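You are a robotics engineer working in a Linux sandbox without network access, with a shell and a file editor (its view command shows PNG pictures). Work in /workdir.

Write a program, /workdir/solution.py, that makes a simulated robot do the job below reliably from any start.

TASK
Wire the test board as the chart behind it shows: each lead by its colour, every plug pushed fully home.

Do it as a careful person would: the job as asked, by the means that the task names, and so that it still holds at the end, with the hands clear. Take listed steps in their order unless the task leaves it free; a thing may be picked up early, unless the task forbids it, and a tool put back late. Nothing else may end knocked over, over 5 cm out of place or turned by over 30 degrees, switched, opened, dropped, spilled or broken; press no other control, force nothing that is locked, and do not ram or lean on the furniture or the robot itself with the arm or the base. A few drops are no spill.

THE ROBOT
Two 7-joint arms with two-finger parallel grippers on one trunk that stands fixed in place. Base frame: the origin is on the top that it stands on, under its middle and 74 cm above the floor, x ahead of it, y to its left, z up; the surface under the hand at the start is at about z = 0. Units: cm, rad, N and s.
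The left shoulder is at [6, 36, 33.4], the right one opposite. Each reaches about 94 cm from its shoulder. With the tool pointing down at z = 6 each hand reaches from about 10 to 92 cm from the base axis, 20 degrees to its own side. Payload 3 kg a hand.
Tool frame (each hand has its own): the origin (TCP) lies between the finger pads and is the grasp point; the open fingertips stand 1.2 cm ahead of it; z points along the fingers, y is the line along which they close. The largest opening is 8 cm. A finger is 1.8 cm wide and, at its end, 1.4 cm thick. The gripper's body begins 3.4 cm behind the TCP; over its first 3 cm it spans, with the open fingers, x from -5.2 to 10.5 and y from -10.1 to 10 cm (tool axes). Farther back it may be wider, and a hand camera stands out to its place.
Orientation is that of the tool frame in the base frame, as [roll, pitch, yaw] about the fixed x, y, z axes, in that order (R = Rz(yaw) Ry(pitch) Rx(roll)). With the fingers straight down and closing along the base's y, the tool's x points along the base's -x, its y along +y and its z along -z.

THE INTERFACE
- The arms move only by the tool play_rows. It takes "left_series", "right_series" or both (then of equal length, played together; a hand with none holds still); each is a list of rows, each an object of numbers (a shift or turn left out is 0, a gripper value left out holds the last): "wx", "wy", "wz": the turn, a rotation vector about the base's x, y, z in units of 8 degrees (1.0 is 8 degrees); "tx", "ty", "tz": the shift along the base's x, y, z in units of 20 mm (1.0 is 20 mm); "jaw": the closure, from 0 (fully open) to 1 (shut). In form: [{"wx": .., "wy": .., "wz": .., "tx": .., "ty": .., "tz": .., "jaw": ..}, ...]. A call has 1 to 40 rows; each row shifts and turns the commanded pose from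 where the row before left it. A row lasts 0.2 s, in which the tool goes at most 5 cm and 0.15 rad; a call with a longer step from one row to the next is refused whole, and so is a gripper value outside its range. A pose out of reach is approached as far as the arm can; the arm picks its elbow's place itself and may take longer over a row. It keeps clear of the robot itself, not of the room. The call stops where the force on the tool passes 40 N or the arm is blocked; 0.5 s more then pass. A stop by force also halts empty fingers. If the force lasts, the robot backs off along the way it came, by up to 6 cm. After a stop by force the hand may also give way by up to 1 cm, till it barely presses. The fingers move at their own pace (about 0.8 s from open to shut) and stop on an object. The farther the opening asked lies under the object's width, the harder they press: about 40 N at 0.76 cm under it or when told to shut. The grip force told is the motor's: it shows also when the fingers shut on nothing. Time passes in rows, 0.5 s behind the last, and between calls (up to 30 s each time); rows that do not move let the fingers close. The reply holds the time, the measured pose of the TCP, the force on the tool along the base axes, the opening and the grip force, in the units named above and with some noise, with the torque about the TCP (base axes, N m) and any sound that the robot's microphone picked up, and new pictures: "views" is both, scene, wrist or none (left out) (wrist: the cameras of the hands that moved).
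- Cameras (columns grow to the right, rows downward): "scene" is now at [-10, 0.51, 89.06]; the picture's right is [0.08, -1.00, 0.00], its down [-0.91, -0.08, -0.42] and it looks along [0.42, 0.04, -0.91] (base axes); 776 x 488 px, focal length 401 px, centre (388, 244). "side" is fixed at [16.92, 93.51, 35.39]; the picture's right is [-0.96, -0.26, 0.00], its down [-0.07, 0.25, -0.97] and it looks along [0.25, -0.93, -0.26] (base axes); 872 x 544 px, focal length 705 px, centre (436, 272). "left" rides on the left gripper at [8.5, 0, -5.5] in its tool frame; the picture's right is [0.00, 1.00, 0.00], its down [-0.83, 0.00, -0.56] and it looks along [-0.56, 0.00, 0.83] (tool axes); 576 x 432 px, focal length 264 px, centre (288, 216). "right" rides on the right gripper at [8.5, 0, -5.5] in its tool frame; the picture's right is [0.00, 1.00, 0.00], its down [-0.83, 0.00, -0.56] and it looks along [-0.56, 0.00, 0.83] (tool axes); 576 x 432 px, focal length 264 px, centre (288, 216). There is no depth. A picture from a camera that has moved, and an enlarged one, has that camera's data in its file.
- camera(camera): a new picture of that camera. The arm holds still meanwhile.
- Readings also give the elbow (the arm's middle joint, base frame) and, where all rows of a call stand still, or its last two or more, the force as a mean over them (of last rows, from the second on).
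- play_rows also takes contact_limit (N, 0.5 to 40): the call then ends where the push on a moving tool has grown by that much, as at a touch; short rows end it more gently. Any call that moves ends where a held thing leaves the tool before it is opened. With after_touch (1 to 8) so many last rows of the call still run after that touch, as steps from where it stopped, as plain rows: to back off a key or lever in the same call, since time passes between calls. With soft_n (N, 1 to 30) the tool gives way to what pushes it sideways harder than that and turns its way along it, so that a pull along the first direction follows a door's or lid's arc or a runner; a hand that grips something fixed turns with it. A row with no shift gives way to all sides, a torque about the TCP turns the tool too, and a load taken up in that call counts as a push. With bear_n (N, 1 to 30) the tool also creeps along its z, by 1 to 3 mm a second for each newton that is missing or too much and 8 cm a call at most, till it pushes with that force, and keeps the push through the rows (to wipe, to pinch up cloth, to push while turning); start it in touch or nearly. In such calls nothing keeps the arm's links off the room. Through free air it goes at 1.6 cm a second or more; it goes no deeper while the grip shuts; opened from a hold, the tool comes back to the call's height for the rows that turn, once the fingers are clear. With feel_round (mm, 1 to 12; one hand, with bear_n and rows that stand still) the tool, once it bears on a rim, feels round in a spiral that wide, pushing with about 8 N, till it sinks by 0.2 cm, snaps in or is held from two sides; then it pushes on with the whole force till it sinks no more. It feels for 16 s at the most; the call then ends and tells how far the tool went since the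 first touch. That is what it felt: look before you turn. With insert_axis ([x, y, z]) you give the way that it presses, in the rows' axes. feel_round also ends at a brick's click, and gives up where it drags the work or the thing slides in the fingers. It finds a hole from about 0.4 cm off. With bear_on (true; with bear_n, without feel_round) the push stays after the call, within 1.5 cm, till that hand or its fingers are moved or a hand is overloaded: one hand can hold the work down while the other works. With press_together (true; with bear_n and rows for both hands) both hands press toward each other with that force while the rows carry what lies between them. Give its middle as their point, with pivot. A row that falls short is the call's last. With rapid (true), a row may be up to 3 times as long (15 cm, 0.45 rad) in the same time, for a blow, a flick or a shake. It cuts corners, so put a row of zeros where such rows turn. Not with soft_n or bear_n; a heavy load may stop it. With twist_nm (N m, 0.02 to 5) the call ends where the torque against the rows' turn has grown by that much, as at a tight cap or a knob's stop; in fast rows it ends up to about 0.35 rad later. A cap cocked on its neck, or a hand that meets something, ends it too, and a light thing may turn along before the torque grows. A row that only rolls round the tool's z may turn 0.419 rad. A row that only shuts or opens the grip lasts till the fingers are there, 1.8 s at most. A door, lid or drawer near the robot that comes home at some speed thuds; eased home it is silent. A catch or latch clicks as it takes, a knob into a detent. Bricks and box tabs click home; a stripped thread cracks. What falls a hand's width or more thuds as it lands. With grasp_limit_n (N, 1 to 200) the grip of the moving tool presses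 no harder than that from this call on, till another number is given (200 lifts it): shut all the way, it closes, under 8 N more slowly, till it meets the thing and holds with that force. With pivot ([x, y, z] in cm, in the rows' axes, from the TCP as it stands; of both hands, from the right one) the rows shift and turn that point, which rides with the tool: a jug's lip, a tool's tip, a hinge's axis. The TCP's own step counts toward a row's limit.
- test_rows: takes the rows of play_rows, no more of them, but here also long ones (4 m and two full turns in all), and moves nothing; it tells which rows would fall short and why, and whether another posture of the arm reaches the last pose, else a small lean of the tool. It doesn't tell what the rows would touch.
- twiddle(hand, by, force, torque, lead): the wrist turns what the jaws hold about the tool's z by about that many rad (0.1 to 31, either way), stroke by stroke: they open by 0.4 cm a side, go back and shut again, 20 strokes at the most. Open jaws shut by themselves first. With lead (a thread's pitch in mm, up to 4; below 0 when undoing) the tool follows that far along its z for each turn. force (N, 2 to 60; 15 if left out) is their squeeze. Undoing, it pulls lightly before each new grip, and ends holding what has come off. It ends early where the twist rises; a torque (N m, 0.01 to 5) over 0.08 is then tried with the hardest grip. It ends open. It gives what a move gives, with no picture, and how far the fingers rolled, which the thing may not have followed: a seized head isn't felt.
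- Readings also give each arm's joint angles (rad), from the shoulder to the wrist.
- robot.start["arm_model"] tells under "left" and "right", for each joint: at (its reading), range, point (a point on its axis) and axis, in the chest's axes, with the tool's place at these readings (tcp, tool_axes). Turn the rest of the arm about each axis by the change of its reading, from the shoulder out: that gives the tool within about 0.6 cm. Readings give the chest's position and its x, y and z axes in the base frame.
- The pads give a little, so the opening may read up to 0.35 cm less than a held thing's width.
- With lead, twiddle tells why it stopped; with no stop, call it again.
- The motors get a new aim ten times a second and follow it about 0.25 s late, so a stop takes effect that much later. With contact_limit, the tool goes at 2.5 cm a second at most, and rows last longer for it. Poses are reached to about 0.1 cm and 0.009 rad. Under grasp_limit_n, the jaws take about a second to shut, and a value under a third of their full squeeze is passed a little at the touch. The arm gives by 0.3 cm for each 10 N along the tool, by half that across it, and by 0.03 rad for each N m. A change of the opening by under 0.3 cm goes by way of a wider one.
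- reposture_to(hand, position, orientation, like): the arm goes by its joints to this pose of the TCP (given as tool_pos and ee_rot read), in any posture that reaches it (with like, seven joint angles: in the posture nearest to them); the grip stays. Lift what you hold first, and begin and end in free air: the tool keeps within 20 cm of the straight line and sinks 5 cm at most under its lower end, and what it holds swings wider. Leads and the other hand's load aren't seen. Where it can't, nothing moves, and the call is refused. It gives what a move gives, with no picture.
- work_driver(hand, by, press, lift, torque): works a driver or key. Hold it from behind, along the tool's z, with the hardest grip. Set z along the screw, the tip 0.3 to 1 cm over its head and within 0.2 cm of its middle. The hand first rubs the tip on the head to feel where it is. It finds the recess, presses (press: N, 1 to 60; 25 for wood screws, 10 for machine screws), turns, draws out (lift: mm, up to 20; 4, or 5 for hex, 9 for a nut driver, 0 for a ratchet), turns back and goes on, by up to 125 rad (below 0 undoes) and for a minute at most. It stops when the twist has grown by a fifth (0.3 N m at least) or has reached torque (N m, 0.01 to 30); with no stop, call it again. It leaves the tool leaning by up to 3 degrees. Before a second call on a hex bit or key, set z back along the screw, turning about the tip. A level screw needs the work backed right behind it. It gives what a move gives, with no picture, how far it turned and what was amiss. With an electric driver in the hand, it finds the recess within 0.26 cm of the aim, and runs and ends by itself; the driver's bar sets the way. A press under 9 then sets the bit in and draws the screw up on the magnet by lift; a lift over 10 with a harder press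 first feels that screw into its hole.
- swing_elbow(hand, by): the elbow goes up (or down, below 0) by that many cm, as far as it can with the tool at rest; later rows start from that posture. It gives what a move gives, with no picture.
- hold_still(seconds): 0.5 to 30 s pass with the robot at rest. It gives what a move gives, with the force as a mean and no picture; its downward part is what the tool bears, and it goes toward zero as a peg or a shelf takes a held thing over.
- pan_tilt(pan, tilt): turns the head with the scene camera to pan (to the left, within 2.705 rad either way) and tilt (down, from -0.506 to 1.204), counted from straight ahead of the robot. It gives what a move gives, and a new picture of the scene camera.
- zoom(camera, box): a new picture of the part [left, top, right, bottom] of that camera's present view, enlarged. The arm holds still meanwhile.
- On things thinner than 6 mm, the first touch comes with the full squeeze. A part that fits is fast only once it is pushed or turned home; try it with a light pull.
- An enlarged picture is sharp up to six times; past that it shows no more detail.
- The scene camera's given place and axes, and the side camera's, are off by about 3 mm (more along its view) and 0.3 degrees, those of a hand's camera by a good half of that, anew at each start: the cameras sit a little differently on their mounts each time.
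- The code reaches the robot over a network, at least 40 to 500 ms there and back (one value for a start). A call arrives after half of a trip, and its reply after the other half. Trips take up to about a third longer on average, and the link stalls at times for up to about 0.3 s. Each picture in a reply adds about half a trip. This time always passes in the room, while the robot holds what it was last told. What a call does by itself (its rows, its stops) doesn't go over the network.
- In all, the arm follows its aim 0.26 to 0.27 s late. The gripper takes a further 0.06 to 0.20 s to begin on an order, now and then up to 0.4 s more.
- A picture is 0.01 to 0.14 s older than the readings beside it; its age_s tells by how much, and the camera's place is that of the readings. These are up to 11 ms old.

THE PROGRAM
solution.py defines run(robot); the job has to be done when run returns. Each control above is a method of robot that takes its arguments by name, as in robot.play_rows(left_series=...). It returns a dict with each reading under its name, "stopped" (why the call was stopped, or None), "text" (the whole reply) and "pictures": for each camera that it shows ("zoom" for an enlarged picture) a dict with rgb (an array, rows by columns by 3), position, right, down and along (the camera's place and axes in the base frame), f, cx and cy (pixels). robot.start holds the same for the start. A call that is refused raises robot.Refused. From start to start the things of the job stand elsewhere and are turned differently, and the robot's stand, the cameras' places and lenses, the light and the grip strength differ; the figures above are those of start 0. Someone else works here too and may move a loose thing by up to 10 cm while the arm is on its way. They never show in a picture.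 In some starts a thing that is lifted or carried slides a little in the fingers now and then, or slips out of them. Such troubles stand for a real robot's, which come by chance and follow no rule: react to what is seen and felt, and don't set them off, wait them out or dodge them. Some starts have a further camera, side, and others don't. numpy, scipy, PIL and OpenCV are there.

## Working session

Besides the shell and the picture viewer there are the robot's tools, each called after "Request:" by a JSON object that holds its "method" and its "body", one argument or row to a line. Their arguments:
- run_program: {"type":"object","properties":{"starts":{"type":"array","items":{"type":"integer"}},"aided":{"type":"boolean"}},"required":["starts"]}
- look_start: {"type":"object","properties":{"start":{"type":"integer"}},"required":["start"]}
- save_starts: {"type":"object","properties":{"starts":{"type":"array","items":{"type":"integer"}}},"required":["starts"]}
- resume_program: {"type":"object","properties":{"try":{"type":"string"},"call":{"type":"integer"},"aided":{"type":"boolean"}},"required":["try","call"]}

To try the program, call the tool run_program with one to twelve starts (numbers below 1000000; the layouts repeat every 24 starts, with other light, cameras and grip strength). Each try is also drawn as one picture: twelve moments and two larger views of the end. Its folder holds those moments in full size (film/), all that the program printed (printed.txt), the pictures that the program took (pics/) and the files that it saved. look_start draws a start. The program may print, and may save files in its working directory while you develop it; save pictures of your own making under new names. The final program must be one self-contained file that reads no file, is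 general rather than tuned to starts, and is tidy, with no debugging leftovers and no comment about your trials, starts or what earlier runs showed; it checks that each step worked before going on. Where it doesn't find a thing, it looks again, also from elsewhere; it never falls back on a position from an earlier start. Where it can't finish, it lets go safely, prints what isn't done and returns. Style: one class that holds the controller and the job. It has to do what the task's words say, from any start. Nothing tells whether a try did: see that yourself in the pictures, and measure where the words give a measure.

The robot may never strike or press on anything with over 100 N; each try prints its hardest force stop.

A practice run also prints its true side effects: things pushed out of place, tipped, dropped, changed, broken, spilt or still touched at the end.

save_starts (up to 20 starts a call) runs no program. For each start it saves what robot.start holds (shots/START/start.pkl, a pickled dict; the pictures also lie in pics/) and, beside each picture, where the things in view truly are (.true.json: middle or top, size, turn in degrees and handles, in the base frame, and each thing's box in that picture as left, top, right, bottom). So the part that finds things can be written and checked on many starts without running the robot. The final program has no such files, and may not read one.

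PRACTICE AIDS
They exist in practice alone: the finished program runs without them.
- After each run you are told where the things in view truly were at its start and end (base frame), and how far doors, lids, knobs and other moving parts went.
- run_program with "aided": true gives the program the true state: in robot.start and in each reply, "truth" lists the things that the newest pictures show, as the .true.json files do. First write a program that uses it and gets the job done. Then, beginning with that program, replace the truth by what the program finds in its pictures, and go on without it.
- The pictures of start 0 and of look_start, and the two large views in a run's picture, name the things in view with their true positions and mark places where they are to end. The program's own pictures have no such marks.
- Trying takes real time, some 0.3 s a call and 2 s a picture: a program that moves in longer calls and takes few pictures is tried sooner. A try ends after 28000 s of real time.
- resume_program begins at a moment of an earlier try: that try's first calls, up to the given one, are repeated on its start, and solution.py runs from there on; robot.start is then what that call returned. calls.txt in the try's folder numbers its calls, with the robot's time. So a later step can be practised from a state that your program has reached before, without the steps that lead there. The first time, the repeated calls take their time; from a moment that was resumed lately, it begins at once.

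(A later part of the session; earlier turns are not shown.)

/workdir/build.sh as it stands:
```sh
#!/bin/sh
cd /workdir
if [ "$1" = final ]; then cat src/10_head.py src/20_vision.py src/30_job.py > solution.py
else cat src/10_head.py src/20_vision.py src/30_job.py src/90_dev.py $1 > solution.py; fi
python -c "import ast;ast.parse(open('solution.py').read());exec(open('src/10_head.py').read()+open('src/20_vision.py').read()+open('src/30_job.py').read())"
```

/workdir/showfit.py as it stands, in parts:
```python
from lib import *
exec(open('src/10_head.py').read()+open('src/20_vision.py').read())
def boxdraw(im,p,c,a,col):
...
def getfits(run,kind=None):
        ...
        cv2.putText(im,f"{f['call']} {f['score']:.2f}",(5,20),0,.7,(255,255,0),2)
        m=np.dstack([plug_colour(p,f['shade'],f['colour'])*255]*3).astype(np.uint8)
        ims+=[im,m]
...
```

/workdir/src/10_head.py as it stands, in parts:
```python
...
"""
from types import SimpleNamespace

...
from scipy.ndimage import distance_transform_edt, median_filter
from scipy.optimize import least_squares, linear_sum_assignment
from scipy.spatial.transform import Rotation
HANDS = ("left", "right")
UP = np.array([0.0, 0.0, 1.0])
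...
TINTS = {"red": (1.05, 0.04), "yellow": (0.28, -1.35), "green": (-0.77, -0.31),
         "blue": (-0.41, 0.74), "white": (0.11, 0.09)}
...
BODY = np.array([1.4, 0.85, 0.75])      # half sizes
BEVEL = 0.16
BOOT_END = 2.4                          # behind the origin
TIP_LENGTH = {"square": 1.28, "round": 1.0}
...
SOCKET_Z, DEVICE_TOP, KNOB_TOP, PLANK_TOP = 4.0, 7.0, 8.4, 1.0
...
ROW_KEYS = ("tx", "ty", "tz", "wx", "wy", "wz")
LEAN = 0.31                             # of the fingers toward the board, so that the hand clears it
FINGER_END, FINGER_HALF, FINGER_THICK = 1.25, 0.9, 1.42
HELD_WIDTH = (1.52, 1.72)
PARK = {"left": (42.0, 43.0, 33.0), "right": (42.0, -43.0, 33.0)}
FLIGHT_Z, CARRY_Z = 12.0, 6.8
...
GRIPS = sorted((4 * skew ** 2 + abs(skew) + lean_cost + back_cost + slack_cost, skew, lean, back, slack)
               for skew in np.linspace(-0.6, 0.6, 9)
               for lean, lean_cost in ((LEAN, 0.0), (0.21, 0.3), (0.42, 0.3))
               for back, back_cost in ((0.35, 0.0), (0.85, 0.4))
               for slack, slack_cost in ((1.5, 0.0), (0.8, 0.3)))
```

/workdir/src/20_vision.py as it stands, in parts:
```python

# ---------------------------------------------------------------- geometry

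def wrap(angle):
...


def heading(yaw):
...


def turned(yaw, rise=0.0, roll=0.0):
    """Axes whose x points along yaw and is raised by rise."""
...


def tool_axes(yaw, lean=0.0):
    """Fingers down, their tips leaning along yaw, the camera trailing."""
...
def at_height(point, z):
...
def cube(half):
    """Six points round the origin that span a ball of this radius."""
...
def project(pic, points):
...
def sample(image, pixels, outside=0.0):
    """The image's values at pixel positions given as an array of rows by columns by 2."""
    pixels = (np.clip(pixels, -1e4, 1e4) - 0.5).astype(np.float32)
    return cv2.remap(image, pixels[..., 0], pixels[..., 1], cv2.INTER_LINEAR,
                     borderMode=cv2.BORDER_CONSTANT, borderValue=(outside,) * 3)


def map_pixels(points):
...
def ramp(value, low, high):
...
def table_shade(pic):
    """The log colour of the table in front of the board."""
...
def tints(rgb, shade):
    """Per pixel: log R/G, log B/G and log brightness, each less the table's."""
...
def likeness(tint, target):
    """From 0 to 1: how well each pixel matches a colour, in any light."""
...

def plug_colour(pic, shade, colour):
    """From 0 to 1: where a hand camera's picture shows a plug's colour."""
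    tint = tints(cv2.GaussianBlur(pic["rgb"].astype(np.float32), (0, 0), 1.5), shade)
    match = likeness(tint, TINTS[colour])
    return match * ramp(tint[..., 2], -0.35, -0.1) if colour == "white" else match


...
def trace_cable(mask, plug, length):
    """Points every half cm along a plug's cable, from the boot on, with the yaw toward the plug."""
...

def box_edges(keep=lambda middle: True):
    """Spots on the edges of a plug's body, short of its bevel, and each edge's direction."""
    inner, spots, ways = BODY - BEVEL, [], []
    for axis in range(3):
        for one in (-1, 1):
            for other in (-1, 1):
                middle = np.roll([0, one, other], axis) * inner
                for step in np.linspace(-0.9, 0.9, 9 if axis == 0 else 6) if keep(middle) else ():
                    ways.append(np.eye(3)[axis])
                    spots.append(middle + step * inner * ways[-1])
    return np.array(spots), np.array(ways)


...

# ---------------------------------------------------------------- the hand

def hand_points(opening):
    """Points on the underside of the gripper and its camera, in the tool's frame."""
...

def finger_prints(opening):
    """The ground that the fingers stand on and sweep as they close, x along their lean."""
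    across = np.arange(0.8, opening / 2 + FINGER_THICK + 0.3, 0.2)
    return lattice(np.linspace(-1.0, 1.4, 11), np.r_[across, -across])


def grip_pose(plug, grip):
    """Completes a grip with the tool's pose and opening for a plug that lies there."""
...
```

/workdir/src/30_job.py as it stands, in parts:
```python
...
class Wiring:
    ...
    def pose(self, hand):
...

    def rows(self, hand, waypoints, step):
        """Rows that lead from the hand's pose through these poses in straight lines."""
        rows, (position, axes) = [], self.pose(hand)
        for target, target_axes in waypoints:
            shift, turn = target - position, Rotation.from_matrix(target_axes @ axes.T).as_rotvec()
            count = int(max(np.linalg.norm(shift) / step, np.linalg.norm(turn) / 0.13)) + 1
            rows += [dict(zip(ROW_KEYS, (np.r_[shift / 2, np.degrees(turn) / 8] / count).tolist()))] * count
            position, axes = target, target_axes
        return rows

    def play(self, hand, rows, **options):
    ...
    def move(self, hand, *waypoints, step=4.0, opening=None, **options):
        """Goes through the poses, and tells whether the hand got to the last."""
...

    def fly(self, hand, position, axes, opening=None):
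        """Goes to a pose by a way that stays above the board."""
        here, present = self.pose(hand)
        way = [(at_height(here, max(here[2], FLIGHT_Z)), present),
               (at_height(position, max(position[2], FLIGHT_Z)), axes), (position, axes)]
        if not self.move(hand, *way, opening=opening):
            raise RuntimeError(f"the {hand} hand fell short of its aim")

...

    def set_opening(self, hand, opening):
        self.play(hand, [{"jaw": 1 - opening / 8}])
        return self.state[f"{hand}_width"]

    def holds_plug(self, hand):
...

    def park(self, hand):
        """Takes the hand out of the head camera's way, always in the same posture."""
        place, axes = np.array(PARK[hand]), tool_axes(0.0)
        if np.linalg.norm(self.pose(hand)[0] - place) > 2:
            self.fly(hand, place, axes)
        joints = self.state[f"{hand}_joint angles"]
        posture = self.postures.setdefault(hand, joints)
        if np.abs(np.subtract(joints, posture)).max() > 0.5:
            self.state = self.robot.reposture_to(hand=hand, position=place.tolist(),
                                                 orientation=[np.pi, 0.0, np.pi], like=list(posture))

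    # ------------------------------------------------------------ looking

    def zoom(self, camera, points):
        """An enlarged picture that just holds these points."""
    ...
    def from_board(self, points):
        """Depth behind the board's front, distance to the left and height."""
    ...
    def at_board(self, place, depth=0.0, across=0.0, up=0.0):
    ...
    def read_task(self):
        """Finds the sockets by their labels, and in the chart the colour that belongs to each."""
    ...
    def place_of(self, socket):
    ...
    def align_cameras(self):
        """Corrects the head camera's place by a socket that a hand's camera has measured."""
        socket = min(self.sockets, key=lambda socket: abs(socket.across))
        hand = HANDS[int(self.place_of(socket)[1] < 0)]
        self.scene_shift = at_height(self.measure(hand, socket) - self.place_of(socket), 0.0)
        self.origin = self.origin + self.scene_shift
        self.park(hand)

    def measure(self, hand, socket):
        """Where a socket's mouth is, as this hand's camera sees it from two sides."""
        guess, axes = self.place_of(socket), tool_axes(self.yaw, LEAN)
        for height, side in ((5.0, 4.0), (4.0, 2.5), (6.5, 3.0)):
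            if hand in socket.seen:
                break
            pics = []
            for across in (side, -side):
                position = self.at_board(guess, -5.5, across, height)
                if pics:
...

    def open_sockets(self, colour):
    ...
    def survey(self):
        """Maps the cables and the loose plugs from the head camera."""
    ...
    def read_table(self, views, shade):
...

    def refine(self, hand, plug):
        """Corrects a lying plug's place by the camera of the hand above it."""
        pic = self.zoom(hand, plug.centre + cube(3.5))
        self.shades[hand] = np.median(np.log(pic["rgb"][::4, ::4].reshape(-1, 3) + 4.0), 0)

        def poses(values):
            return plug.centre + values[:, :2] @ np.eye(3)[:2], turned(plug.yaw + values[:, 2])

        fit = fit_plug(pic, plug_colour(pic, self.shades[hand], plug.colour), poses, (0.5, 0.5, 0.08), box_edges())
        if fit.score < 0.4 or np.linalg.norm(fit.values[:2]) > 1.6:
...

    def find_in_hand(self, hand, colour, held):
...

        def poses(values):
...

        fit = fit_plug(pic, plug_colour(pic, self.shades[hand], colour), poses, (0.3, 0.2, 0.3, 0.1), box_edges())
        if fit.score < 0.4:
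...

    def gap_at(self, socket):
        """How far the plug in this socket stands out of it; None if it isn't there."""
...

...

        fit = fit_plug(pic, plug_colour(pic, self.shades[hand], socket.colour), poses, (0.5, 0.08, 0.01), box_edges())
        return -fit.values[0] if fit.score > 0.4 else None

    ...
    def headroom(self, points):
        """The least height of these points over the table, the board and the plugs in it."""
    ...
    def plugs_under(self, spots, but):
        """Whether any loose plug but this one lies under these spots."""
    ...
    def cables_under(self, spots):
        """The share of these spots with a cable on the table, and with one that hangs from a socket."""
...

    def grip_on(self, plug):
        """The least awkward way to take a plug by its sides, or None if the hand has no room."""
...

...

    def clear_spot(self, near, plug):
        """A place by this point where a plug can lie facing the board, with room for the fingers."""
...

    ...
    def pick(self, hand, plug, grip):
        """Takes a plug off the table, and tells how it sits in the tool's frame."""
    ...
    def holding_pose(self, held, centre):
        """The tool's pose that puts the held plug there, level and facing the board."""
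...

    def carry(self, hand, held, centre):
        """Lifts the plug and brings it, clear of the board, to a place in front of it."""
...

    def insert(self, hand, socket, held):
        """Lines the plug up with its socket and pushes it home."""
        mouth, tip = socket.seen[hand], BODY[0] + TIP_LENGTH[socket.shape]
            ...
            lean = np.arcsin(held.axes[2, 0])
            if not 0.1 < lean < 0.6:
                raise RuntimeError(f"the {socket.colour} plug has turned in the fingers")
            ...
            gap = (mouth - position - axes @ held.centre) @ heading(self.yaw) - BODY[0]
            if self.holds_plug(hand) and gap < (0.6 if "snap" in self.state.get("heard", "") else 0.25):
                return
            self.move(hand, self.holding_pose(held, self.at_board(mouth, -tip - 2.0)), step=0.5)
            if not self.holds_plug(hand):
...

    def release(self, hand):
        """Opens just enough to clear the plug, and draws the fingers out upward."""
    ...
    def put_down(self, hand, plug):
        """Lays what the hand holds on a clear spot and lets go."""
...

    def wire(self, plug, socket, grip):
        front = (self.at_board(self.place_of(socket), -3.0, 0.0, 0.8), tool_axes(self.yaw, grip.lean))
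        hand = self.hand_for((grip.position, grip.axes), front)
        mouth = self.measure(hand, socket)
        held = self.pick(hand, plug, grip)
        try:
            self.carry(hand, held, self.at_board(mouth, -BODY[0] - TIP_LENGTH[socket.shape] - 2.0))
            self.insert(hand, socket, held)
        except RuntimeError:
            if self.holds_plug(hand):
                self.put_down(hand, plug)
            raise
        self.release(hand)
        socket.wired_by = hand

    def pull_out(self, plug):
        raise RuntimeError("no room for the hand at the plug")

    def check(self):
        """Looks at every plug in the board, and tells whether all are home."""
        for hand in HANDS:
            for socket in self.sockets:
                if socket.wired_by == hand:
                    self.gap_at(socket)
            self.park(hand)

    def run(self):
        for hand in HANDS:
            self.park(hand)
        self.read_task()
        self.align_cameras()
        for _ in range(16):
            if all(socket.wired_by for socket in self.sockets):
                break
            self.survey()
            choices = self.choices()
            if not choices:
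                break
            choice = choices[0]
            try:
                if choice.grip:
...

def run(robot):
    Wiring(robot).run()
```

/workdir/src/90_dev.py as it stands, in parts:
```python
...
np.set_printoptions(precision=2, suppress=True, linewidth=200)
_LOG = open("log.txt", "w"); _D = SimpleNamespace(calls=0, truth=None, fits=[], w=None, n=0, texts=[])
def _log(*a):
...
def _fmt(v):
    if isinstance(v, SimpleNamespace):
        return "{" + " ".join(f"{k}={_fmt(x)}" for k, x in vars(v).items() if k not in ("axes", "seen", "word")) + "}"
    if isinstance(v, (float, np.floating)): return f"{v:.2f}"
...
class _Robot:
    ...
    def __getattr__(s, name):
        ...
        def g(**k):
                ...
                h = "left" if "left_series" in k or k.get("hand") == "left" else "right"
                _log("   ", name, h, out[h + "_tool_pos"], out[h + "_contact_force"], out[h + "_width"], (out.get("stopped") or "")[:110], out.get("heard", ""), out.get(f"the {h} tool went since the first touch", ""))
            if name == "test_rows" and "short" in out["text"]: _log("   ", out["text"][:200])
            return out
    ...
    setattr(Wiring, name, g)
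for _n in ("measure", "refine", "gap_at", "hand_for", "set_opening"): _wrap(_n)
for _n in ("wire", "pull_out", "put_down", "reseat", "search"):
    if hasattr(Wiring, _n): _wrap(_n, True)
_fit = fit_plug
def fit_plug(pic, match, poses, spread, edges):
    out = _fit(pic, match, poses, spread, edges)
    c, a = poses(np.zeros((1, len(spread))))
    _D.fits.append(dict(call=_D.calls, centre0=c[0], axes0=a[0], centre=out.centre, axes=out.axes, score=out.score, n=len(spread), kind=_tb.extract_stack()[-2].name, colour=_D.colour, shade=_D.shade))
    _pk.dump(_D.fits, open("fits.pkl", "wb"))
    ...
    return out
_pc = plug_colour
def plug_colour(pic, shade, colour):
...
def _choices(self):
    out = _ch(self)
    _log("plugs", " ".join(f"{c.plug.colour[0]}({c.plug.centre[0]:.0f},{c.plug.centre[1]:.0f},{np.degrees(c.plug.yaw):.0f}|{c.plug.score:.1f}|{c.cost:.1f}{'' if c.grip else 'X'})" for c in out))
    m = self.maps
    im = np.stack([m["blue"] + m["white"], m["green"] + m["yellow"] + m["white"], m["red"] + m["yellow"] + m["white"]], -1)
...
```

```bash
cd /workdir && python - <<'E'
import re
def sub(path, a, b, new):
    s=open(path).read(); i=s.index(a); j=s.index(b,i) if b else len(s)
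    open(path,'w').write(s[:i]+new+s[j:])
def rep(path, old, new):
    s=open(path).read(); assert s.count(old)==1,(old,s.count(old)); open(path,'w').write(s.replace(old,new))
H,V,J='src/10_head.py','src/20_vision.py','src/30_job.py'
rep(H,'from types import','from itertools import permutations\nfrom types import')
rep(H,'least_squares, ','')
rep(H,'LEAN = 0.31 ','LEAN = 0.21 ')
rep(H,'PARK = {"left": (42.0, 43.0, 33.0), "right": (42.0, -43.0, 33.0)}','''SHOULDER = {"left": (6.0, 36.0, 33.4), "right": (6.0, -36.0, 33.4)}
WRIST_BACK, WRIST_ASIDE = 20.7, 8.8     # from the TCP to the wrist's centre
PARK = {"left": (40.0, 62.0, 42.0), "right": (40.0, -62.0, 42.0)}''')
rep(H,'((LEAN, 0.0), (0.21, 0.3), (0.42, 0.3))','((LEAN, 0.0), (0.12, 0.3), (0.31, 0.2), (0.42, 0.5))')
sub(V,'def plug_colour','# -------','''def plug_view(pic, shade, colour, centre):
    """Four values a pixel: how well it may show the plug near centre, and its log colour."""
    rgb = cv2.GaussianBlur(pic["rgb"].astype(np.float32), (0, 0), 1.0)
    tint = tints(rgb, shade)
    core = sample(tint, project(pic, centre + 0.5 * (np.indices((3, 3, 3)).reshape(3, -1).T - 1))[None])[0]
    brightness = tint[..., 2] - np.percentile(core[:, 2], 70)
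    if colour == "white":
        match = ramp(np.linalg.norm(tint[..., :2] - TINTS[colour], axis=-1), 0.2, 0.07) * ramp(brightness, -0.65, -0.3)
    else:
        match = likeness(tint, np.multiply(TINTS[colour], 0.7)) * ramp(brightness, -1.2, -0.7)
    return np.dstack([match, np.log(rgb + 8)]).astype(np.float32)


''')
rep(V,'borderValue=(outside,) * 3','borderValue=(outside,) * 4')
sub(V,'def box_edges','# ---------------------------------------------------------------- the hand','''def box_edges():
    """Spots on the edges of a plug's body, short of its bevel, and each edge's direction."""
    spots, ways = [], []
    for axis, way in enumerate(np.eye(3)):
        for corner in ((0, -1, -1), (0, -1, 1), (0, 1, -1), (0, 1, 1)):
            for step in np.linspace(-1, 1, 8):
                spots.append((np.roll(corner, axis) + step * way) * (BODY - BEVEL))
                ways.append(way)
    return np.array(spots), np.array(ways)


def outline_match(pic, view, centres, axes, margin):
    """For each pose of a plug's body: how well its outline parts the plug from the rest."""
    spots, ways = box_edges()
    eye = np.einsum("nji,nj->ni", axes, pic["position"] - centres)
    normals = np.cross(ways, eye[:, None] - spots)
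    normals /= np.linalg.norm(normals, axis=-1, keepdims=True)
    outward = np.sign(spots) * (1 - ways)
    normals *= np.sign((normals * outward).sum(-1, keepdims=True))
    on_rim = ramp((normals * outward + ways).min(-1), -0.06, 0.0)
    inside, outside = (
        sample(view, project(pic, centres[:, None] + (spots + reach * normals) @ axes.transpose(0, 2, 1)))
        for reach in (BEVEL - margin, BEVEL + margin))
    step = np.tanh(np.linalg.norm((inside - outside)[..., 1:], axis=-1) / 0.5)
    parting = inside[..., 0] - outside[..., 0] + step * ramp(inside[..., 0], -0.2, 0.5)
    return 0.5 * (parting * on_rim).sum(1) / np.maximum(on_rim.sum(1), 1)


def fit_plug(pic, shade, colour, poses, spread):
    """The pose of a plug's body that best fits the picture, with its score from 0 to 1.

    poses turns rows of parameters into centres and axes; zero is the pose that is expected,
    and spread tells how far from it each parameter is likely to be.
    """
    random = np.random.default_rng(0)
    mean, scatter = np.zeros(len(spread)), np.eye(len(spread))
    expected = poses(mean[None])[0][0]
    view = plug_view(pic, shade, colour, expected)
    scale = pic["f"] / np.linalg.norm(expected - pic["position"])
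    for margin in (0.3, 0.22, 0.16, 0.12, 0.09, 0.07, 0.05, 0.05, 0.05):
        trials = random.multivariate_normal(mean, scatter, 600)
        blurred = cv2.GaussianBlur(view, (0, 0), 0.5 * margin * scale)
        scores = outline_match(pic, blurred, *poses(trials * spread), margin)
        best = trials[np.argsort(scores - 0.015 * np.log1p(trials ** 2).sum(1))[-45:]]
        mean, scatter = best.mean(0), 1.6 * np.cov(best.T) + 1e-5 * np.eye(len(spread))
    centres, axes = poses(mean[None] * spread)
    score = outline_match(pic, view, centres, axes, 0.08)[0]
    return SimpleNamespace(centre=centres[0], axes=axes[0], values=mean * spread, score=float(score))


''')
rep(V,'def finger_prints','''def strain(hand, position, axes):
    """How far a pose takes an arm beyond its easy range, folded up or stretched out."""
    wrist = position - WRIST_BACK * axes[:, 2] - SHOULDER[hand]
    reach = np.hypot(np.hypot(*wrist[:2]) - WRIST_ASIDE, wrist[2])
    return 0.15 * max(0.0, 30 - reach) + 0.6 * max(0.0, reach - 66)


def finger_prints''')
rep(J,'''fit_plug(pic, plug_colour(pic, self.shades[hand], plug.colour), poses, (0.5, 0.5, 0.08), box_edges())''','''fit_plug(pic, self.shades[hand], plug.colour, poses, (0.5, 0.5, 0.08))''')
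rep(J,'''fit_plug(pic, plug_colour(pic, self.shades[hand], colour), poses, (0.3, 0.2, 0.3, 0.1), box_edges())''','''fit_plug(pic, self.shades[hand], colour, poses, (0.2, 0.2, 0.2, 0.07))''')
rep(J,'''fit_plug(pic, plug_colour(pic, self.shades[hand], socket.colour), poses, (0.5, 0.08, 0.01), box_edges())''','''fit_plug(pic, self.shades[hand], socket.colour, poses, (0.5, 0.08, 0.01))''')
sub(J,'    def fly(','    def set_opening','''    def flight(self, start, end):
        """A way between two poses that stays above the board."""
        return [(at_height(position, max(position[2], FLIGHT_Z)), axes) for position, axes in (start, end)] + [end]

    def fly(self, hand, position, axes, opening=None):
        if not self.move(hand, *self.flight(self.pose(hand), (position, axes)), opening=opening):
            raise RuntimeError(f"the {hand} hand fell short of its aim")

    def reaches(self, hand, *waypoints):
        rows = self.rows(hand, waypoints, np.inf, np.inf)
        return "fall short" not in self.robot.test_rows(**{f"{hand}_series": rows})["text"]

''')
rep(J,'def rows(self, hand, waypoints, step):','def rows(self, hand, waypoints, step, angle=0.13):')
rep(J,'np.linalg.norm(turn) / 0.13','np.linalg.norm(turn) / angle')
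sub(J,'    def park(','    # ----','''    def park(self, hand):
        """Takes the hand out of the way of the head camera and the other arm, always in one posture."""
        place, axes = np.array(PARK[hand]), tool_axes(0.0)
        here, present = self.pose(hand)
        if np.linalg.norm(here - place) > 2:
            self.move(hand, (at_height(here, max(here[2], FLIGHT_Z)), present),
                      ((40.0, here[1], max(here[2], 30.0)), axes), (place, axes))
        joints = self.state[f"{hand}_joint angles"]
        posture = self.postures.setdefault(hand, joints)
        if np.abs(np.subtract(joints, posture)).max() > 0.5:
            self.state = self.robot.reposture_to(hand=hand, position=place.tolist(),
                                                 orientation=[np.pi, 0.0, np.pi], like=list(posture))

''')
rep(J,'''        hand = HANDS[int(self.place_of(socket)[1] < 0)]
''','''        hand = HANDS[int(self.place_of(socket)[1] > 0)]
''')
rep(J,'''        self.origin = self.origin + self.scene_shift
        self.park(hand)
''','''        self.origin = self.origin + self.scene_shift
''')
rep(J,"self.at_board(guess, -5.5, across, height)","self.at_board(guess, -4.5, across, height)")
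rep(J,'''    def refine(self, hand, plug):
        """Corrects a lying plug's place by the camera of the hand above it."""
        pic = self.zoom(hand, plug.centre + cube(3.5))
''','''    def search(self):
        """Maps the table anew from the hands' cameras, for plugs that the head camera missed."""
        views = []
        for hand, y in (("left", -26.0), ("left", 0.0), ("right", 26.0)):
            self.park(HANDS[hand == "left"])
            self.fly(hand, np.array([31.0, y, 25.0]), tool_axes(0.0), opening=8.0)
            views.append((self.robot.camera(camera=hand)["pictures"][hand], 280))
        self.park("right")
        self.read_table(views, table_shade(views[1][0]))

    def refine(self, hand, plug):
        """Corrects a lying plug's place by the camera of the hand above it."""
        lift = np.mean([socket.seen[hand][2] - SOCKET_Z for socket in self.sockets if hand in socket.seen])
        pic = self.zoom(hand, plug.centre + cube(3.5))
''')
rep(J,"return plug.centre + values[:, :2] @ np.eye(3)[:2], turned","return plug.centre + lift * UP + values[:, :2] @ np.eye(3)[:2], turned")
sub(J,'    def grip_on(','    def clear_spot','''    def grip_on(self, hand, plug, socket):
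        """The least awkward way for this hand to take a plug to its socket; None if it has no room."""
        best, front = None, self.at_board(self.place_of(socket), -3.0, 0.0, 0.8)
        for cost, skew, lean, back, slack in GRIPS:
            if best and cost >= best.cost:
                break
            grip = grip_pose(plug, SimpleNamespace(hand=hand, skew=skew, lean=lean, back=back, slack=slack, clear=0.13))
            cost += strain(hand, grip.position, grip.axes) + strain(hand, front, tool_axes(self.yaw, lean))
            if best and cost >= best.cost or self.headroom(grip.position + hand_points(grip.opening) @ grip.axes.T) < 0:
                continue
            spots = at_height(grip.position, 0.0) + finger_prints(grip.opening) @ turned(plug.yaw + skew).T
            spots = spots[np.abs((spots - plug.centre) @ turned(plug.yaw))[:, 1] > BODY[1] + 0.3]
            if self.plugs_under(spots, plug):
                continue
            lying, hanging = self.cables_under(spots)
            grip.cost = cost + 0.5 * (lying > 0.01) + 2 * lying + 40 * hanging
            grip.clear = 0.55 if lying > 0.01 else 0.13
            if not best or grip.cost < best.cost:
                best = grip
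        return best and grip_pose(plug, best)

    def pairs(self, colour):
        """A lead's loose plugs, each with the socket that keeps the lead from crossing itself."""
        plugs, sockets = [plug for plug in self.plugs if plug.colour == colour], self.open_sockets(colour)
        if len(plugs) == 2:
            leftward = np.cross(UP, heading(plugs[0].yaw) + heading(plugs[1].yaw))
            plugs.sort(key=lambda plug: -plug.centre @ leftward)
        elif plugs:
            sockets.sort(key=lambda socket: np.linalg.norm(self.place_of(socket) - plugs[0].centre))
        return list(zip(plugs, sockets))

    def hindrance(self, colour, plug, socket):
        """How much the loop of a wired lead would hinder a plug of another on its way to its socket."""
        ends = np.array([end.across for end in self.sockets if end.colour == colour])
        depth, across, _ = self.from_board(plug.centre)
        overhung = 3.0 * ramp(np.abs(across - ends).min(), 5.0, 2.5) * ramp(depth, -14.0, -5.0)
        enclosed = ramp(np.hypot(2 * (across - ends.mean()) / (np.ptp(ends) + 2), min(0.0, depth + 7) / 11), 1.2, 0.9)
        if ends.min() < socket.across < ends.max():
            return overhung + 0.2 * enclosed
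        stretch = np.abs(socket.across - ends).sum()
        return overhung + enclosed * (1.0 + 3.0 * ramp(stretch, 26.0, 38.0) + ramp(depth, -8.0, -13.0))

    def order_costs(self, pairs):
        """For each lead: the hindrance of the best order of work that begins with it."""
        harm = {(one, other): sum(self.hindrance(one, *pair) for pair in pairs[other])
                for one, other in permutations(pairs, 2)}
        costs = dict.fromkeys(pairs, np.inf)
        for order in permutations(pairs):
            total = sum(harm[one, other] for index, one in enumerate(order) for other in order[index + 1:])
            costs[order[0]] = min(costs[order[0]], total)
        return costs

    def upset(self, plug, socket):
        """How much wiring this plug first would upset the plug at its lead's other end."""
        for partner in self.plugs:
            if partner.colour == plug.colour and partner is not plug:
                depth, across, _ = self.from_board(partner.centre)
                beyond = (socket.across - across) * np.sign(across - self.from_board(plug.centre)[1])
                return (2.0 * ramp(beyond, -5, 0) + 2.0 * ramp(abs(beyond), 6, 3) * ramp(depth, -13, -6)
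                        + 0.15 * max(0.0, abs(beyond) - 20))
        return -6.0 if len(self.open_sockets(plug.colour)) == 1 else 2.0

    def choices(self):
        """The ways to go on, the most promising first. One without a grip frees the plug first."""
        pairs = {colour: self.pairs(colour) for colour in TINTS if self.pairs(colour)}
        choices = []
        for colour, order_cost in self.order_costs(pairs).items() if pairs else ():
            for plug, socket in pairs[colour]:
                for hand in HANDS + (None,):
                    grip = hand and self.grip_on(hand, plug, socket)
                    if grip or not hand:
                        cost = (grip.cost if grip else 5.0) + order_cost + self.upset(plug, socket)
                        cost += sum(3.0 if by == hand else 1.0 for by, place in self.misses
                                    if np.linalg.norm(plug.centre - place) < 3)
                        choices.append(SimpleNamespace(plug=plug, socket=socket, hand=hand, grip=grip, cost=cost))
        return sorted(choices, key=lambda choice: choice.cost)

    def feasible(self, choice):
        """Whether the arm can go the whole way that this choice asks of it."""
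        if not choice.grip:
            return True
        hand, grip = choice.hand, choice.grip
        front = self.at_board(self.place_of(choice.socket), -3.0, 0.0, 0.8)
        facing, hover = tool_axes(self.yaw, grip.lean), (grip.position + 8 * UP, grip.axes)
        return self.reaches(hand, *self.flight(self.pose(hand), (self.at_board(front, -1.5, 0.0, 4.0), facing)), hover,
                            (grip.position, grip.axes), *self.carry_way((grip.position, grip.axes), (front, facing)))

    def holds_on_cable(self, plug):
        """Poses in which a hand can pinch a plug's cable, the best first."""
        holds = []
        others = sum(mask for colour, mask in self.maps.items() if colour != plug.colour)
        for index, (point, yaw) in enumerate(trace_cable(self.maps[plug.colour], plug, 15.0)):
            for skew in (0.0, -0.4, 0.4) if index >= 3 else ():
                position, axes = at_height(point, FINGER_END + 0.08), tool_axes(yaw + skew)
                spots = at_height(point, 0.0) + finger_prints(2.2) @ turned(yaw + skew).T
                if self.headroom(position + hand_points(2.2) @ axes.T) < 0 or self.plugs_under(spots, None):
                    continue
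                cost = (0.1 * index + abs(skew) + 20 * sample(others, map_pixels(spots)[None]).mean()
                        + 40 * self.cables_under(spots)[1] + 0.3 * abs(wrap(yaw + skew - self.yaw)))
                holds += [SimpleNamespace(hand=hand, pose=(position, axes), behind=BOOT_END + 0.5 * index,
                                          cost=cost + strain(hand, position, axes)) for hand in HANDS]
        return sorted(holds, key=lambda hold: hold.cost)

''')
sub(J,'    def carry(','    def insert','''    def carry_way(self, start, end):
        """A low way between two poses that keeps a held plug clear of the board and the plugs in it."""
        backed = [(self.at_board(at_height(position, CARRY_Z), min(0.0, -8.0 - self.from_board(position)[0])), axes)
                  for position, axes in (start, end)]
        return [(at_height(start[0], CARRY_Z), start[1]), *backed, (at_height(end[0], CARRY_Z - 0.8), end[1]), end]

    def carry(self, hand, end):
        arrived = self.move(hand, *self.carry_way(self.pose(hand), end), step=1.0, contact_limit=8.0)
        if not self.holds_plug(hand):
            raise RuntimeError("the plug slipped out of the fingers")
        if not arrived:
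            raise RuntimeError("the lead was held back on its way")

''')
rep(J,'"""Lines the plug up with its socket and pushes it home."""','"""Lines the plug up with its socket and pushes it home; tells whether it was heard to snap in."""')
rep(J,"if not 0.1 < lean < 0.6:","if not 0.05 < lean < 0.6:")
rep(J,'''            if self.holds_plug(hand) and gap < (0.6 if "snap" in self.state.get("heard", "") else 0.25):
                return
''','''            snapped = "snap" in self.state.get("heard", "")
            if self.holds_plug(hand) and gap < 0.6:
                return snapped
''')
sub(J,'    def wire(','def run(robot)','''    def wire(self, plug, socket, grip):
        hand = grip.hand
        mouth = self.measure(hand, socket)
        held = self.pick(hand, plug, grip)
        try:
            self.carry(hand, self.holding_pose(held, self.at_board(mouth, -BODY[0] - TIP_LENGTH[socket.shape] - 2.0)))
            snapped = self.insert(hand, socket, held)
        except RuntimeError:
            if self.holds_plug(hand):
                self.put_down(hand, plug)
            raise
        self.release(hand)
        socket.wired_by = hand
        if not snapped:
            self.secure(socket)

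    def pull_out(self, plug):
        """Draws a plug that no hand can take as it lies to a clear spot, by its cable."""
        spot, level = self.clear_spot(plug.centre, plug), tool_axes(self.yaw)
        for hold in self.holds_on_cable(plug)[:12]:
            hand, (position, axes) = hold.hand, hold.pose
            end = at_height(self.at_board(spot, -hold.behind), position[2] + 0.5)
            way = [(position + UP, axes), (self.at_board(position, -2.0, 0.0, 1.0), axes), (end + 0.5 * UP, level), (end, level)]
            if self.reaches(hand, *self.flight(self.pose(hand), hold.pose), *way):
                break
        else:
            raise RuntimeError(f"there is no room to take the {plug.colour} lead")
        self.fly(hand, at_height(position, 6.8), axes, opening=2.2)
        self.move(hand, (position, axes), step=0.5, contact_limit=5.0)
        if self.pose(hand)[0][2] > position[2] + 0.5:
            raise RuntimeError(f"the fingers met something beside the {plug.colour} cable")
        self.set_opening(hand, 0.0)
        self.move(hand, *way, step=1.0, contact_limit=6.0)
        self.set_opening(hand, 2.2)

    def press_home(self, socket, gap):
        """Pushes a plug that stands out of its socket, with the fingers astride its boot."""
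        hand, axes = socket.wired_by, tool_axes(self.yaw, LEAN)
        behind = self.at_board(socket.seen[hand], -gap - 2 * BODY[0] - 2.4, 0.0, 0.8)
        self.move(hand, (behind + 3 * UP, axes), opening=1.05)
        if self.move(hand, (behind, axes), (self.at_board(behind, 0.9), axes), step=0.5, contact_limit=5.0):
            self.play(hand, [{"tx": 0.0}] * 3, bear_n=22.0, feel_round=1.0, insert_axis=heading(self.yaw).tolist())
        position, axes = self.pose(hand)
        self.move(hand, (self.at_board(position, -0.5), axes), (self.at_board(position, -0.5, 0.0, 3.0), axes), step=1.0)

    def secure(self, socket):
        """Looks whether a plug is home and pushes it if not. Failing that, its socket counts as open."""
        for pushes_left in (2, 1, 0):
            gap = self.gap_at(socket)
            if gap is not None and gap < 0.2:
                return
            if gap is not None and pushes_left:
                self.press_home(socket, gap)
        socket.wired_by = None

    def check(self):
        """Goes over every plug in the board."""
        for hand in HANDS:
            self.park(HANDS[hand == "left"])
            for socket in self.sockets:
                if socket.wired_by == hand:
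                    self.secure(socket)

    def step(self):
        """Does the next thing that the table calls for."""
        self.survey()
        if len(self.plugs) < sum(not socket.wired_by for socket in self.sockets):
            self.search()
        choice = next(filter(self.feasible, self.choices()), None)
        if not choice:
            raise RuntimeError("no loose plug was found")
        self.misses.append((choice.hand, choice.plug.centre))
        if choice.grip:
            self.wire(choice.plug, choice.socket, choice.grip)
            self.misses.pop()
        else:
            self.pull_out(choice.plug)

    def run(self):
        for hand in HANDS:
            self.park(hand)
        self.read_task()
        self.align_cameras()
        for _ in range(18):
            try:
                self.step()
                if all(socket.wired_by for socket in self.sockets):
                    self.check()
                if all(socket.wired_by for socket in self.sockets):
                    break
            except (RuntimeError, self.robot.Refused) as setback:
                print(f"Trying again: {setback}.")
        for hand in HANDS:
            self.park(hand)


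''')
D='src/90_dev.py'
sub(D,'_fit = fit_plug','    c, a = poses','''_fit = fit_plug
def fit_plug(pic, shade, colour, poses, spread):
    out = _fit(pic, shade, colour, poses, spread)
    _D.colour, _D.shade = colour, shade
''')
sub(D,'_pc = plug_colour','_ch = W','')
rep(D,'"measure", "refine", "gap_at", "hand_for", "set_opening"','"measure", "gap_at", "set_opening"')
rep(D,'"reseat"','"press_home"')
sub(D,'    _log("plugs"','    m = self.maps','''    seen = []
    top = [c for c in out if not (any(c.plug is p for p in seen) or seen.append(c.plug))]
    _log("plugs", " ".join(f"{c.plug.colour[0]}({c.plug.centre[0]:.0f},{c.plug.centre[1]:.0f},{np.degrees(c.plug.yaw):.0f}|{c.plug.score:.1f}|{c.cost:.1f}{(c.hand or 'X')[0]})" for c in top))
''')
rep(D,'''            if name == "test_rows"''','''            if name == "play_rows":
                h = "left" if "left_series" in k else "right"
                print(_D.calls, h[0], out[h + "_tool_pos"], out[h + "_joint angles"], out[h + "_contact_force"], out[h + "_width"], file=_JL, flush=True)
            if name == "test_rows"''')
rep(D,'_LOG = open("log.txt", "w");','_LOG = open("log.txt", "w"); _JL = open("joints.txt", "w");')
rep(D,'("axes", "seen", "word")','("axes", "seen", "word", "score", "shape", "wired_by", "position", "cost")')
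rep(D,'''(out.get("stopped") or "")[:110]''','''(out.get("stopped") or "").split(": ")[-1][:60]''')
E
sed -i "s/m=np.dstack(\[plug_colour(p,f\['shade'\],f\['colour'\])\*255\]\*3)/m=np.dstack([plug_view(p,f['shade'],f['colour'],f['centre0'])[...,0]*255]*3)/" showfit.py
cat > refit.py <<'E'
from showfit import *
np.set_printoptions(precision=2,suppress=True,linewidth=200)
def refit(f,off=None):
    c,a=f['centre0'],f['axes0']
    if off is not None: c=c+a@off[:3];a=a@turned(0.0,off[3])
    if f['kind']=='find_in_hand':
        return fit_plug(f['pic'],f['shade'],f['colour'],lambda v:(c+v[:,:3]@a.T,a@turned(0.0,v[:,3])),(0.2,0.2,0.2,0.07))
if __name__=='__main__':
    import time
    for f in getfits(sys.argv[1],'find_in_hand'):
        t=time.time();r=refit(f);print(f['call'],f['colour'],r.values,round(r.score,2),round(time.time()-t,2))
E
./build.sh && python refit.py runs/011_start6
```

```text
27 yellow [ 0.04 -0.08  0.08  0.02] 0.89 0.66
47 yellow [ 0.23  0.08 -0.19 -0.01] 0.84 0.54
67 blue [ 0.19  0.1  -0.18 -0.01] 0.82 0.51
87 blue [ 0.13  0.09 -0.16 -0.02] 0.85 0.52
107 green [ 0.6   0.06 -0.1  -0.12] 0.78 0.49
126 green [ 0.31  0.1  -0.12 -0.08] 0.79 0.52
146 white [ 0.08 -0.06 -0.    0.02] 0.83 0.54
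162 white [ 0.38  0.06 -0.27  0.01] 0.65 0.56
```

Request:
{"method": "run_program", "body": {
  "starts": [0,1,2,3,6,7],
  "aided": true
}}

```text
start 0: the program ran to its end; ended at 681 s after 284 calls; force stops 0; side effects: none; picture: runs/012_start0/film.png
truly, at the start (base frame, cm): green lead middle [29.9, 10.4, 0.3]; green plug middle [36.0, 20.1, 0.8], turned -54.0 degrees; green plug middle [42.1, 11.6, 0.8], turned -54.0 degrees; yellow lead middle [16.2, -4.6, 0.5]; yellow plug middle [27.2, -1.6, 0.8], turned -100.0 degrees; yellow plug middle [26.4, -10.4, 0.8], turned -95.0 degrees; blue lead middle [26.5, 30.4, 0.3]; blue plug middle [34.0, 39.6, 0.8], turned -65.0 degrees; blue plug middle [38.3, 30.2, 0.8], turned -65.0 degrees; white lead middle [22.0, -4.0, 0.3]; white plug middle [30.7, 4.0, 0.8], turned -76.0 degrees; white plug middle [33.7, -6.0, 0.8], turned -72.0 degrees; red lead middle [14.3, -17.6, 0.3]; red plug middle [26.0, -17.2, 0.8], turned -115.0 degrees; red plug middle [21.7, -26.7, 0.8], turned -115.0 degrees; wiring chart middle [64.0, 2.1, 13.3], turned -89.0 degrees
truly, at the end (base frame, cm): green lead middle [35.8, 15.4, 2.9]; green plug middle [43.5, 27.8, 3.9], turned -84.0 degrees; green plug middle [43.6, 11.5, 3.9], turned -88.0 degrees; yellow lead middle [33.8, -0.7, 1.9]; yellow plug middle [43.7, 8.3, 4.0], turned -89.0 degrees; yellow plug middle [43.7, -9.5, 4.0], turned -91.0 degrees; blue lead middle [33.8, 4.1, 2.1]; blue plug middle [29.2, 17.0, 1.6], turned -124.0 degrees; blue plug middle [39.7, 6.3, 1.1], turned 140.0 degrees; white lead middle [34.1, -7.9, 1.8]; white plug middle [43.7, 1.7, 4.0], turned -91.0 degrees; white plug middle [43.7, -18.0, 4.0], turned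 -90.0 degrees; red lead middle [34.9, -14.0, 2.5]; red plug middle [43.6, -1.6, 4.0], turned -90.0 degrees; red plug middle [43.6, -26.5, 4.0], turned -90.0 degrees
Trying again: the lead was held back on its way.
Trying again: the blue plug is no longer where it was.
Trying again: the blue plug is no longer where it was.
Trying again: the blue plug is no longer where it was.
Trying again: the fingers met something beside the blue cable.
calls 284 time 681.0 wired 9

start 1: the program ran to its end; ended at 733 s after 316 calls; force stops 0; side effects: none; picture: runs/012_start1/film.png
truly, at the start (base frame, cm): green lead middle [17.2, 10.6, 0.4]; green plug middle [27.1, 16.8, 0.8], turned -84.0 degrees; green plug middle [28.5, 6.6, 0.8], turned -84.0 degrees; yellow lead middle [23.4, -9.1, 0.3]; yellow plug middle [33.6, -3.0, 0.8], turned -85.0 degrees; yellow plug middle [34.5, -13.4, 0.8], turned -85.0 degrees; blue lead middle [29.9, 36.8, 0.3]; blue plug middle [40.8, 41.5, 0.8], turned -93.0 degrees; blue plug middle [40.3, 31.1, 0.8], turned -93.0 degrees; white lead middle [25.1, 13.5, 0.3]; white plug middle [35.1, 19.9, 0.8], turned -83.0 degrees; white plug middle [36.3, 9.6, 0.8], turned -83.0 degrees; red lead middle [33.2, -31.6, 0.3]; red plug middle [41.7, -23.6, 0.8], turned -73.0 degrees; red plug middle [44.7, -33.5, 0.8], turned -73.0 degrees; wiring chart middle [63.0, 11.4, 13.3], turned -91.0 degrees
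truly, at the end (base frame, cm): green lead middle [37.5, 20.2, 3.5]; green plug middle [43.7, 16.7, 4.0], turned -92.0 degrees; green plug middle [43.7, 33.0, 4.0], turned -88.0 degrees; yellow lead middle [33.8, 4.1, 2.4]; yellow plug middle [43.7, 13.2, 4.0], turned -87.0 degrees; yellow plug middle [43.7, -4.5, 4.0], turned -90.0 degrees; blue lead middle [33.5, 17.0, 1.8]; blue plug middle [43.7, 24.5, 4.0], turned -90.0 degrees; blue plug middle [43.7, 9.9, 4.0], turned -87.0 degrees; white lead middle [37.0, 1.8, 3.7]; white plug middle [43.5, 6.9, 4.0], turned -96.0 degrees; white plug middle [43.7, -12.9, 4.0], turned -93.0 degrees; red lead middle [35.0, -9.0, 2.3]; red plug middle [43.6, 3.4, 4.0], turned -90.0 degrees; red plug middle [43.6, -21.5, 4.0], turned -90.0 degrees
Trying again: the lead was held back on its way.
Trying again: the lead was held back on its way.
calls 316 time 732.5 wired 10

start 2: the program ran to its end; ended at 683 s after 323 calls; force stops 1, the hardest at 46 N; side effects: none; picture: runs/012_start2/film.png
truly, at the start (base frame, cm): green lead middle [20.6, 1.3, 0.3]; green plug middle [27.7, 10.8, 0.8], turned -63.0 degrees; green plug middle [32.5, 1.6, 0.8], turned -63.0 degrees; yellow lead middle [20.8, -13.3, 0.3]; yellow plug middle [31.4, -7.9, 0.8], turned -89.0 degrees; yellow plug middle [31.6, -18.3, 0.8], turned -89.0 degrees; blue lead middle [26.1, 17.1, 0.3]; blue plug middle [34.3, 25.2, 0.8], turned -67.0 degrees; blue plug middle [38.4, 15.6, 0.8], turned -67.0 degrees; white lead middle [30.4, 4.3, 0.4]; white plug middle [40.7, 10.3, 0.8], turned -87.0 degrees; white plug middle [41.2, -0.1, 0.8], turned -87.0 degrees; red lead middle [28.0, -29.1, 0.3]; red plug middle [39.5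, -31.2, 0.8], turned -127.0 degrees; red plug middle [33.3, -39.5, 0.8], turned -127.0 degrees; wiring chart middle [63.7, 5.6, 13.3], turned -91.0 degrees
truly, at the end (base frame, cm): green lead middle [33.7, 18.4, 2.2]; green plug middle [43.7, 28.0, 4.0], turned -89.0 degrees; green plug middle [43.6, 11.6, 4.1], turned -90.0 degrees; yellow lead middle [30.3, 8.5, 1.4]; yellow plug middle [39.3, 10.9, 1.0], turned 107.0 degrees; yellow plug middle [35.6, -1.8, 1.1], turned 9.0 degrees; blue lead middle [35.1, 16.2, 1.9]; blue plug middle [43.7, 19.6, 4.0], turned -91.0 degrees; blue plug middle [43.7, 5.1, 4.0], turned -92.0 degrees; white lead middle [34.2, -5.9, 1.8]; white plug middle [43.7, 1.8, 4.0], turned -91.0 degrees; white plug middle [43.3, -17.7, 3.9], turned -97.0 degrees; red lead middle [34.9, -14.0, 2.5]; red plug middle [43.6, -1.6, 4.0], turned -90.0 degrees; red plug middle [43.6, -26.5, 4.0], turned -90.0 degrees
Trying again: the white plug is no longer where it was.
Trying again: the white plug is no longer where it was.
Trying again: the white plug is no longer where it was.
Trying again: the lead was held back on its way.
Trying again: the lead was held back on its way.
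Trying again: the white plug is no longer where it was.
calls 323 time 682.8 wired 7

start 3: the program ran to its end; ended at 496 s after 227 calls; force stops 0; side effects: none; picture: runs/012_start3/film.png
truly, at the start (base frame, cm): green lead middle [25.8, 17.0, 0.4]; green plug middle [37.4, 22.2, 0.8], turned -86.0 degrees; green plug middle [35.6, 11.1, 0.9], turned -94.0 degrees; yellow lead middle [27.5, -8.8, 0.3]; yellow plug middle [39.4, -9.4, 0.8], turned -119.0 degrees; yellow plug middle [34.3, -18.5, 0.8], turned -119.0 degrees; blue lead middle [26.3, 32.4, 0.3]; blue plug middle [33.8, 41.6, 0.8], turned -65.0 degrees; blue plug middle [38.2, 32.2, 0.8], turned -65.0 degrees; white lead middle [29.3, 6.6, 0.3]; white plug middle [41.2, 5.8, 0.8], turned -120.0 degrees; white plug middle [36.0, -3.2, 0.8], turned -120.0 degrees; red lead middle [31.9, -32.3, 0.3]; red plug middle [41.8, -26.1, 0.8], turned -84.0 degrees; red plug middle [42.9, -36.5, 0.8], turned -84.0 degrees; wiring chart middle [63.0, 2.1, 13.3], turned -90.0 degrees
truly, at the end (base frame, cm): green lead middle [33.6, 20.0, 2.0]; green plug middle [43.7, 28.0, 4.0], turned -90.0 degrees; green plug middle [43.7, 11.7, 4.1], turned -92.0 degrees; yellow lead middle [34.2, -2.5, 2.1]; yellow plug middle [43.7, 8.4, 4.0], turned -92.0 degrees; yellow plug middle [43.7, -9.5, 4.1], turned -90.0 degrees; blue lead middle [33.5, 12.1, 2.2]; blue plug middle [43.7, 19.5, 4.0], turned -90.0 degrees; blue plug middle [43.7, 5.0, 4.0], turned -90.0 degrees; white lead middle [34.2, -6.9, 2.0]; white plug middle [43.7, 1.7, 4.0], turned -89.0 degrees; white plug middle [43.7, -18.0, 4.0], turned -91.0 degrees; red lead middle [34.9, -14.0, 2.7]; red plug middle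 [43.6, -1.6, 4.0], turned -90.0 degrees; red plug middle [43.6, -26.5, 4.0], turned -90.0 degrees
calls 227 time 496.1 wired 10

start 6: the program ran to its end; ended at 558 s after 251 calls; force stops 0; side effects: none; picture: runs/012_start6/film.png
truly, at the start (base frame, cm): green lead middle [18.8, 12.1, 0.4]; green plug middle [30.2, 11.3, 0.8], turned -120.0 degrees; green plug middle [25.9, 2.3, 0.8], turned -121.0 degrees; yellow lead middle [25.6, 0.5, 0.4]; yellow plug middle [37.4, 0.6, 0.8], turned -112.0 degrees; yellow plug middle [33.0, -8.8, 0.8], turned -115.0 degrees; blue lead middle [29.1, 25.4, 0.3]; blue plug middle [40.3, 29.5, 0.8], turned -96.0 degrees; blue plug middle [39.2, 19.1, 0.8], turned -96.0 degrees; white lead middle [24.5, 2.0, 0.3]; white plug middle [34.5, 9.5, 0.8], turned -78.0 degrees; white plug middle [35.7, -3.4, 0.8], turned -93.0 degrees; red lead middle [29.0, -20.0, 0.3]; red plug middle [40.5, -22.3, 0.8], turned -128.0 degrees; red plug middle [34.1, -30.5, 0.8], turned -128.0 degrees; wiring chart middle [62.2, -2.9, 13.3], turned -93.0 degrees
truly, at the end (base frame, cm): green lead middle [33.9, 18.0, 2.1]; green plug middle [43.7, 28.0, 4.0], turned -90.0 degrees; green plug middle [43.7, 11.6, 4.1], turned -91.0 degrees; yellow lead middle [34.2, -2.5, 1.8]; yellow plug middle [43.7, 8.2, 4.0], turned -89.0 degrees; yellow plug middle [43.7, -9.5, 4.0], turned -90.0 degrees; blue lead middle [33.9, 14.0, 2.0]; blue plug middle [43.7, 19.5, 4.0], turned -91.0 degrees; blue plug middle [43.7, 5.0, 4.0], turned -91.0 degrees; white lead middle [34.3, -6.3, 2.0]; white plug middle [43.7, 1.8, 4.0], turned -92.0 degrees; white plug middle [43.7, -18.0, 4.0], turned -92.0 degrees; red lead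 middle [35.0, -14.0, 2.3]; red plug middle [43.6, -1.6, 4.0], turned -90.0 degrees; red plug middle [43.6, -26.5, 4.0], turned -90.0 degrees
Trying again: the fingers met something beside the white plug.
calls 251 time 558.2 wired 10

start 7: the program ran to its end; ended at 620 s after 289 calls; force stops 0; side effects: none; picture: runs/012_start7/film.png
truly, at the start (base frame, cm): green lead middle [30.0, 4.2, 0.3]; green plug middle [40.3, 10.0, 0.8], turned -87.0 degrees; green plug middle [40.9, -0.4, 0.8], turned -87.0 degrees; yellow lead middle [19.6, -19.1, 0.3]; yellow plug middle [28.0, -10.6, 0.8], turned -71.0 degrees; yellow plug middle [31.4, -20.5, 0.8], turned -71.0 degrees; blue lead middle [33.5, 35.8, 0.3]; blue plug middle [45.2, 34.2, 0.8], turned -124.0 degrees; blue plug middle [39.5, 25.5, 0.8], turned -124.0 degrees; white lead middle [29.9, -17.3, 0.4]; white plug middle [41.3, -13.2, 0.8], turned -99.0 degrees; white plug middle [39.6, -23.5, 0.8], turned -99.0 degrees; red lead middle [31.1, -44.4, 0.3]; red plug middle [41.2, -38.5, 0.8], turned -86.0 degrees; red plug middle [41.9, -48.9, 0.8], turned -86.0 degrees; wiring chart middle [62.4, -5.1, 13.3], turned -87.0 degrees
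truly, at the end (base frame, cm): green lead middle [33.6, 9.9, 1.9]; green plug middle [43.7, 18.0, 4.0], turned -89.0 degrees; green plug middle [43.7, 1.7, 4.0], turned -92.0 degrees; yellow lead middle [33.8, -10.0, 2.0]; yellow plug middle [43.7, -1.6, 4.0], turned -91.0 degrees; yellow plug middle [43.7, -19.5, 4.1], turned -90.0 degrees; blue lead middle [37.2, -0.6, 3.7]; blue plug middle [43.7, 9.5, 4.0], turned -90.0 degrees; blue plug middle [43.8, -5.0, 4.0], turned 90.0 degrees; white lead middle [34.1, -18.7, 2.0]; white plug middle [43.7, -8.3, 4.1], turned -89.0 degrees; white plug middle [43.8, -28.0, 4.0], turned -90.0 degrees; red lead middle [30.2, -32.9, 1.3]; red plug middle [36.0, -22.6, 0.9], turned -65.0 degrees; red plug middle [43.6, -36.5, 4.0], turned -90.0 degrees
Trying again: the fingers met something beside the yellow plug.
Trying again: the fingers met something beside the yellow plug.
Trying again: the fingers closed to 1.45 cm on the blue plug.
Trying again: the fingers closed to 1.44 cm on the blue plug.
Trying again: the fingers closed to 1.46 cm on the blue plug.
Trying again: the fingers closed to 1.45 cm on the blue plug.
Trying again: the fingers closed to 1.47 cm on the blue plug.
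Trying again: the lead was held back on its way.
calls 289 time 620.4 wired 9
```

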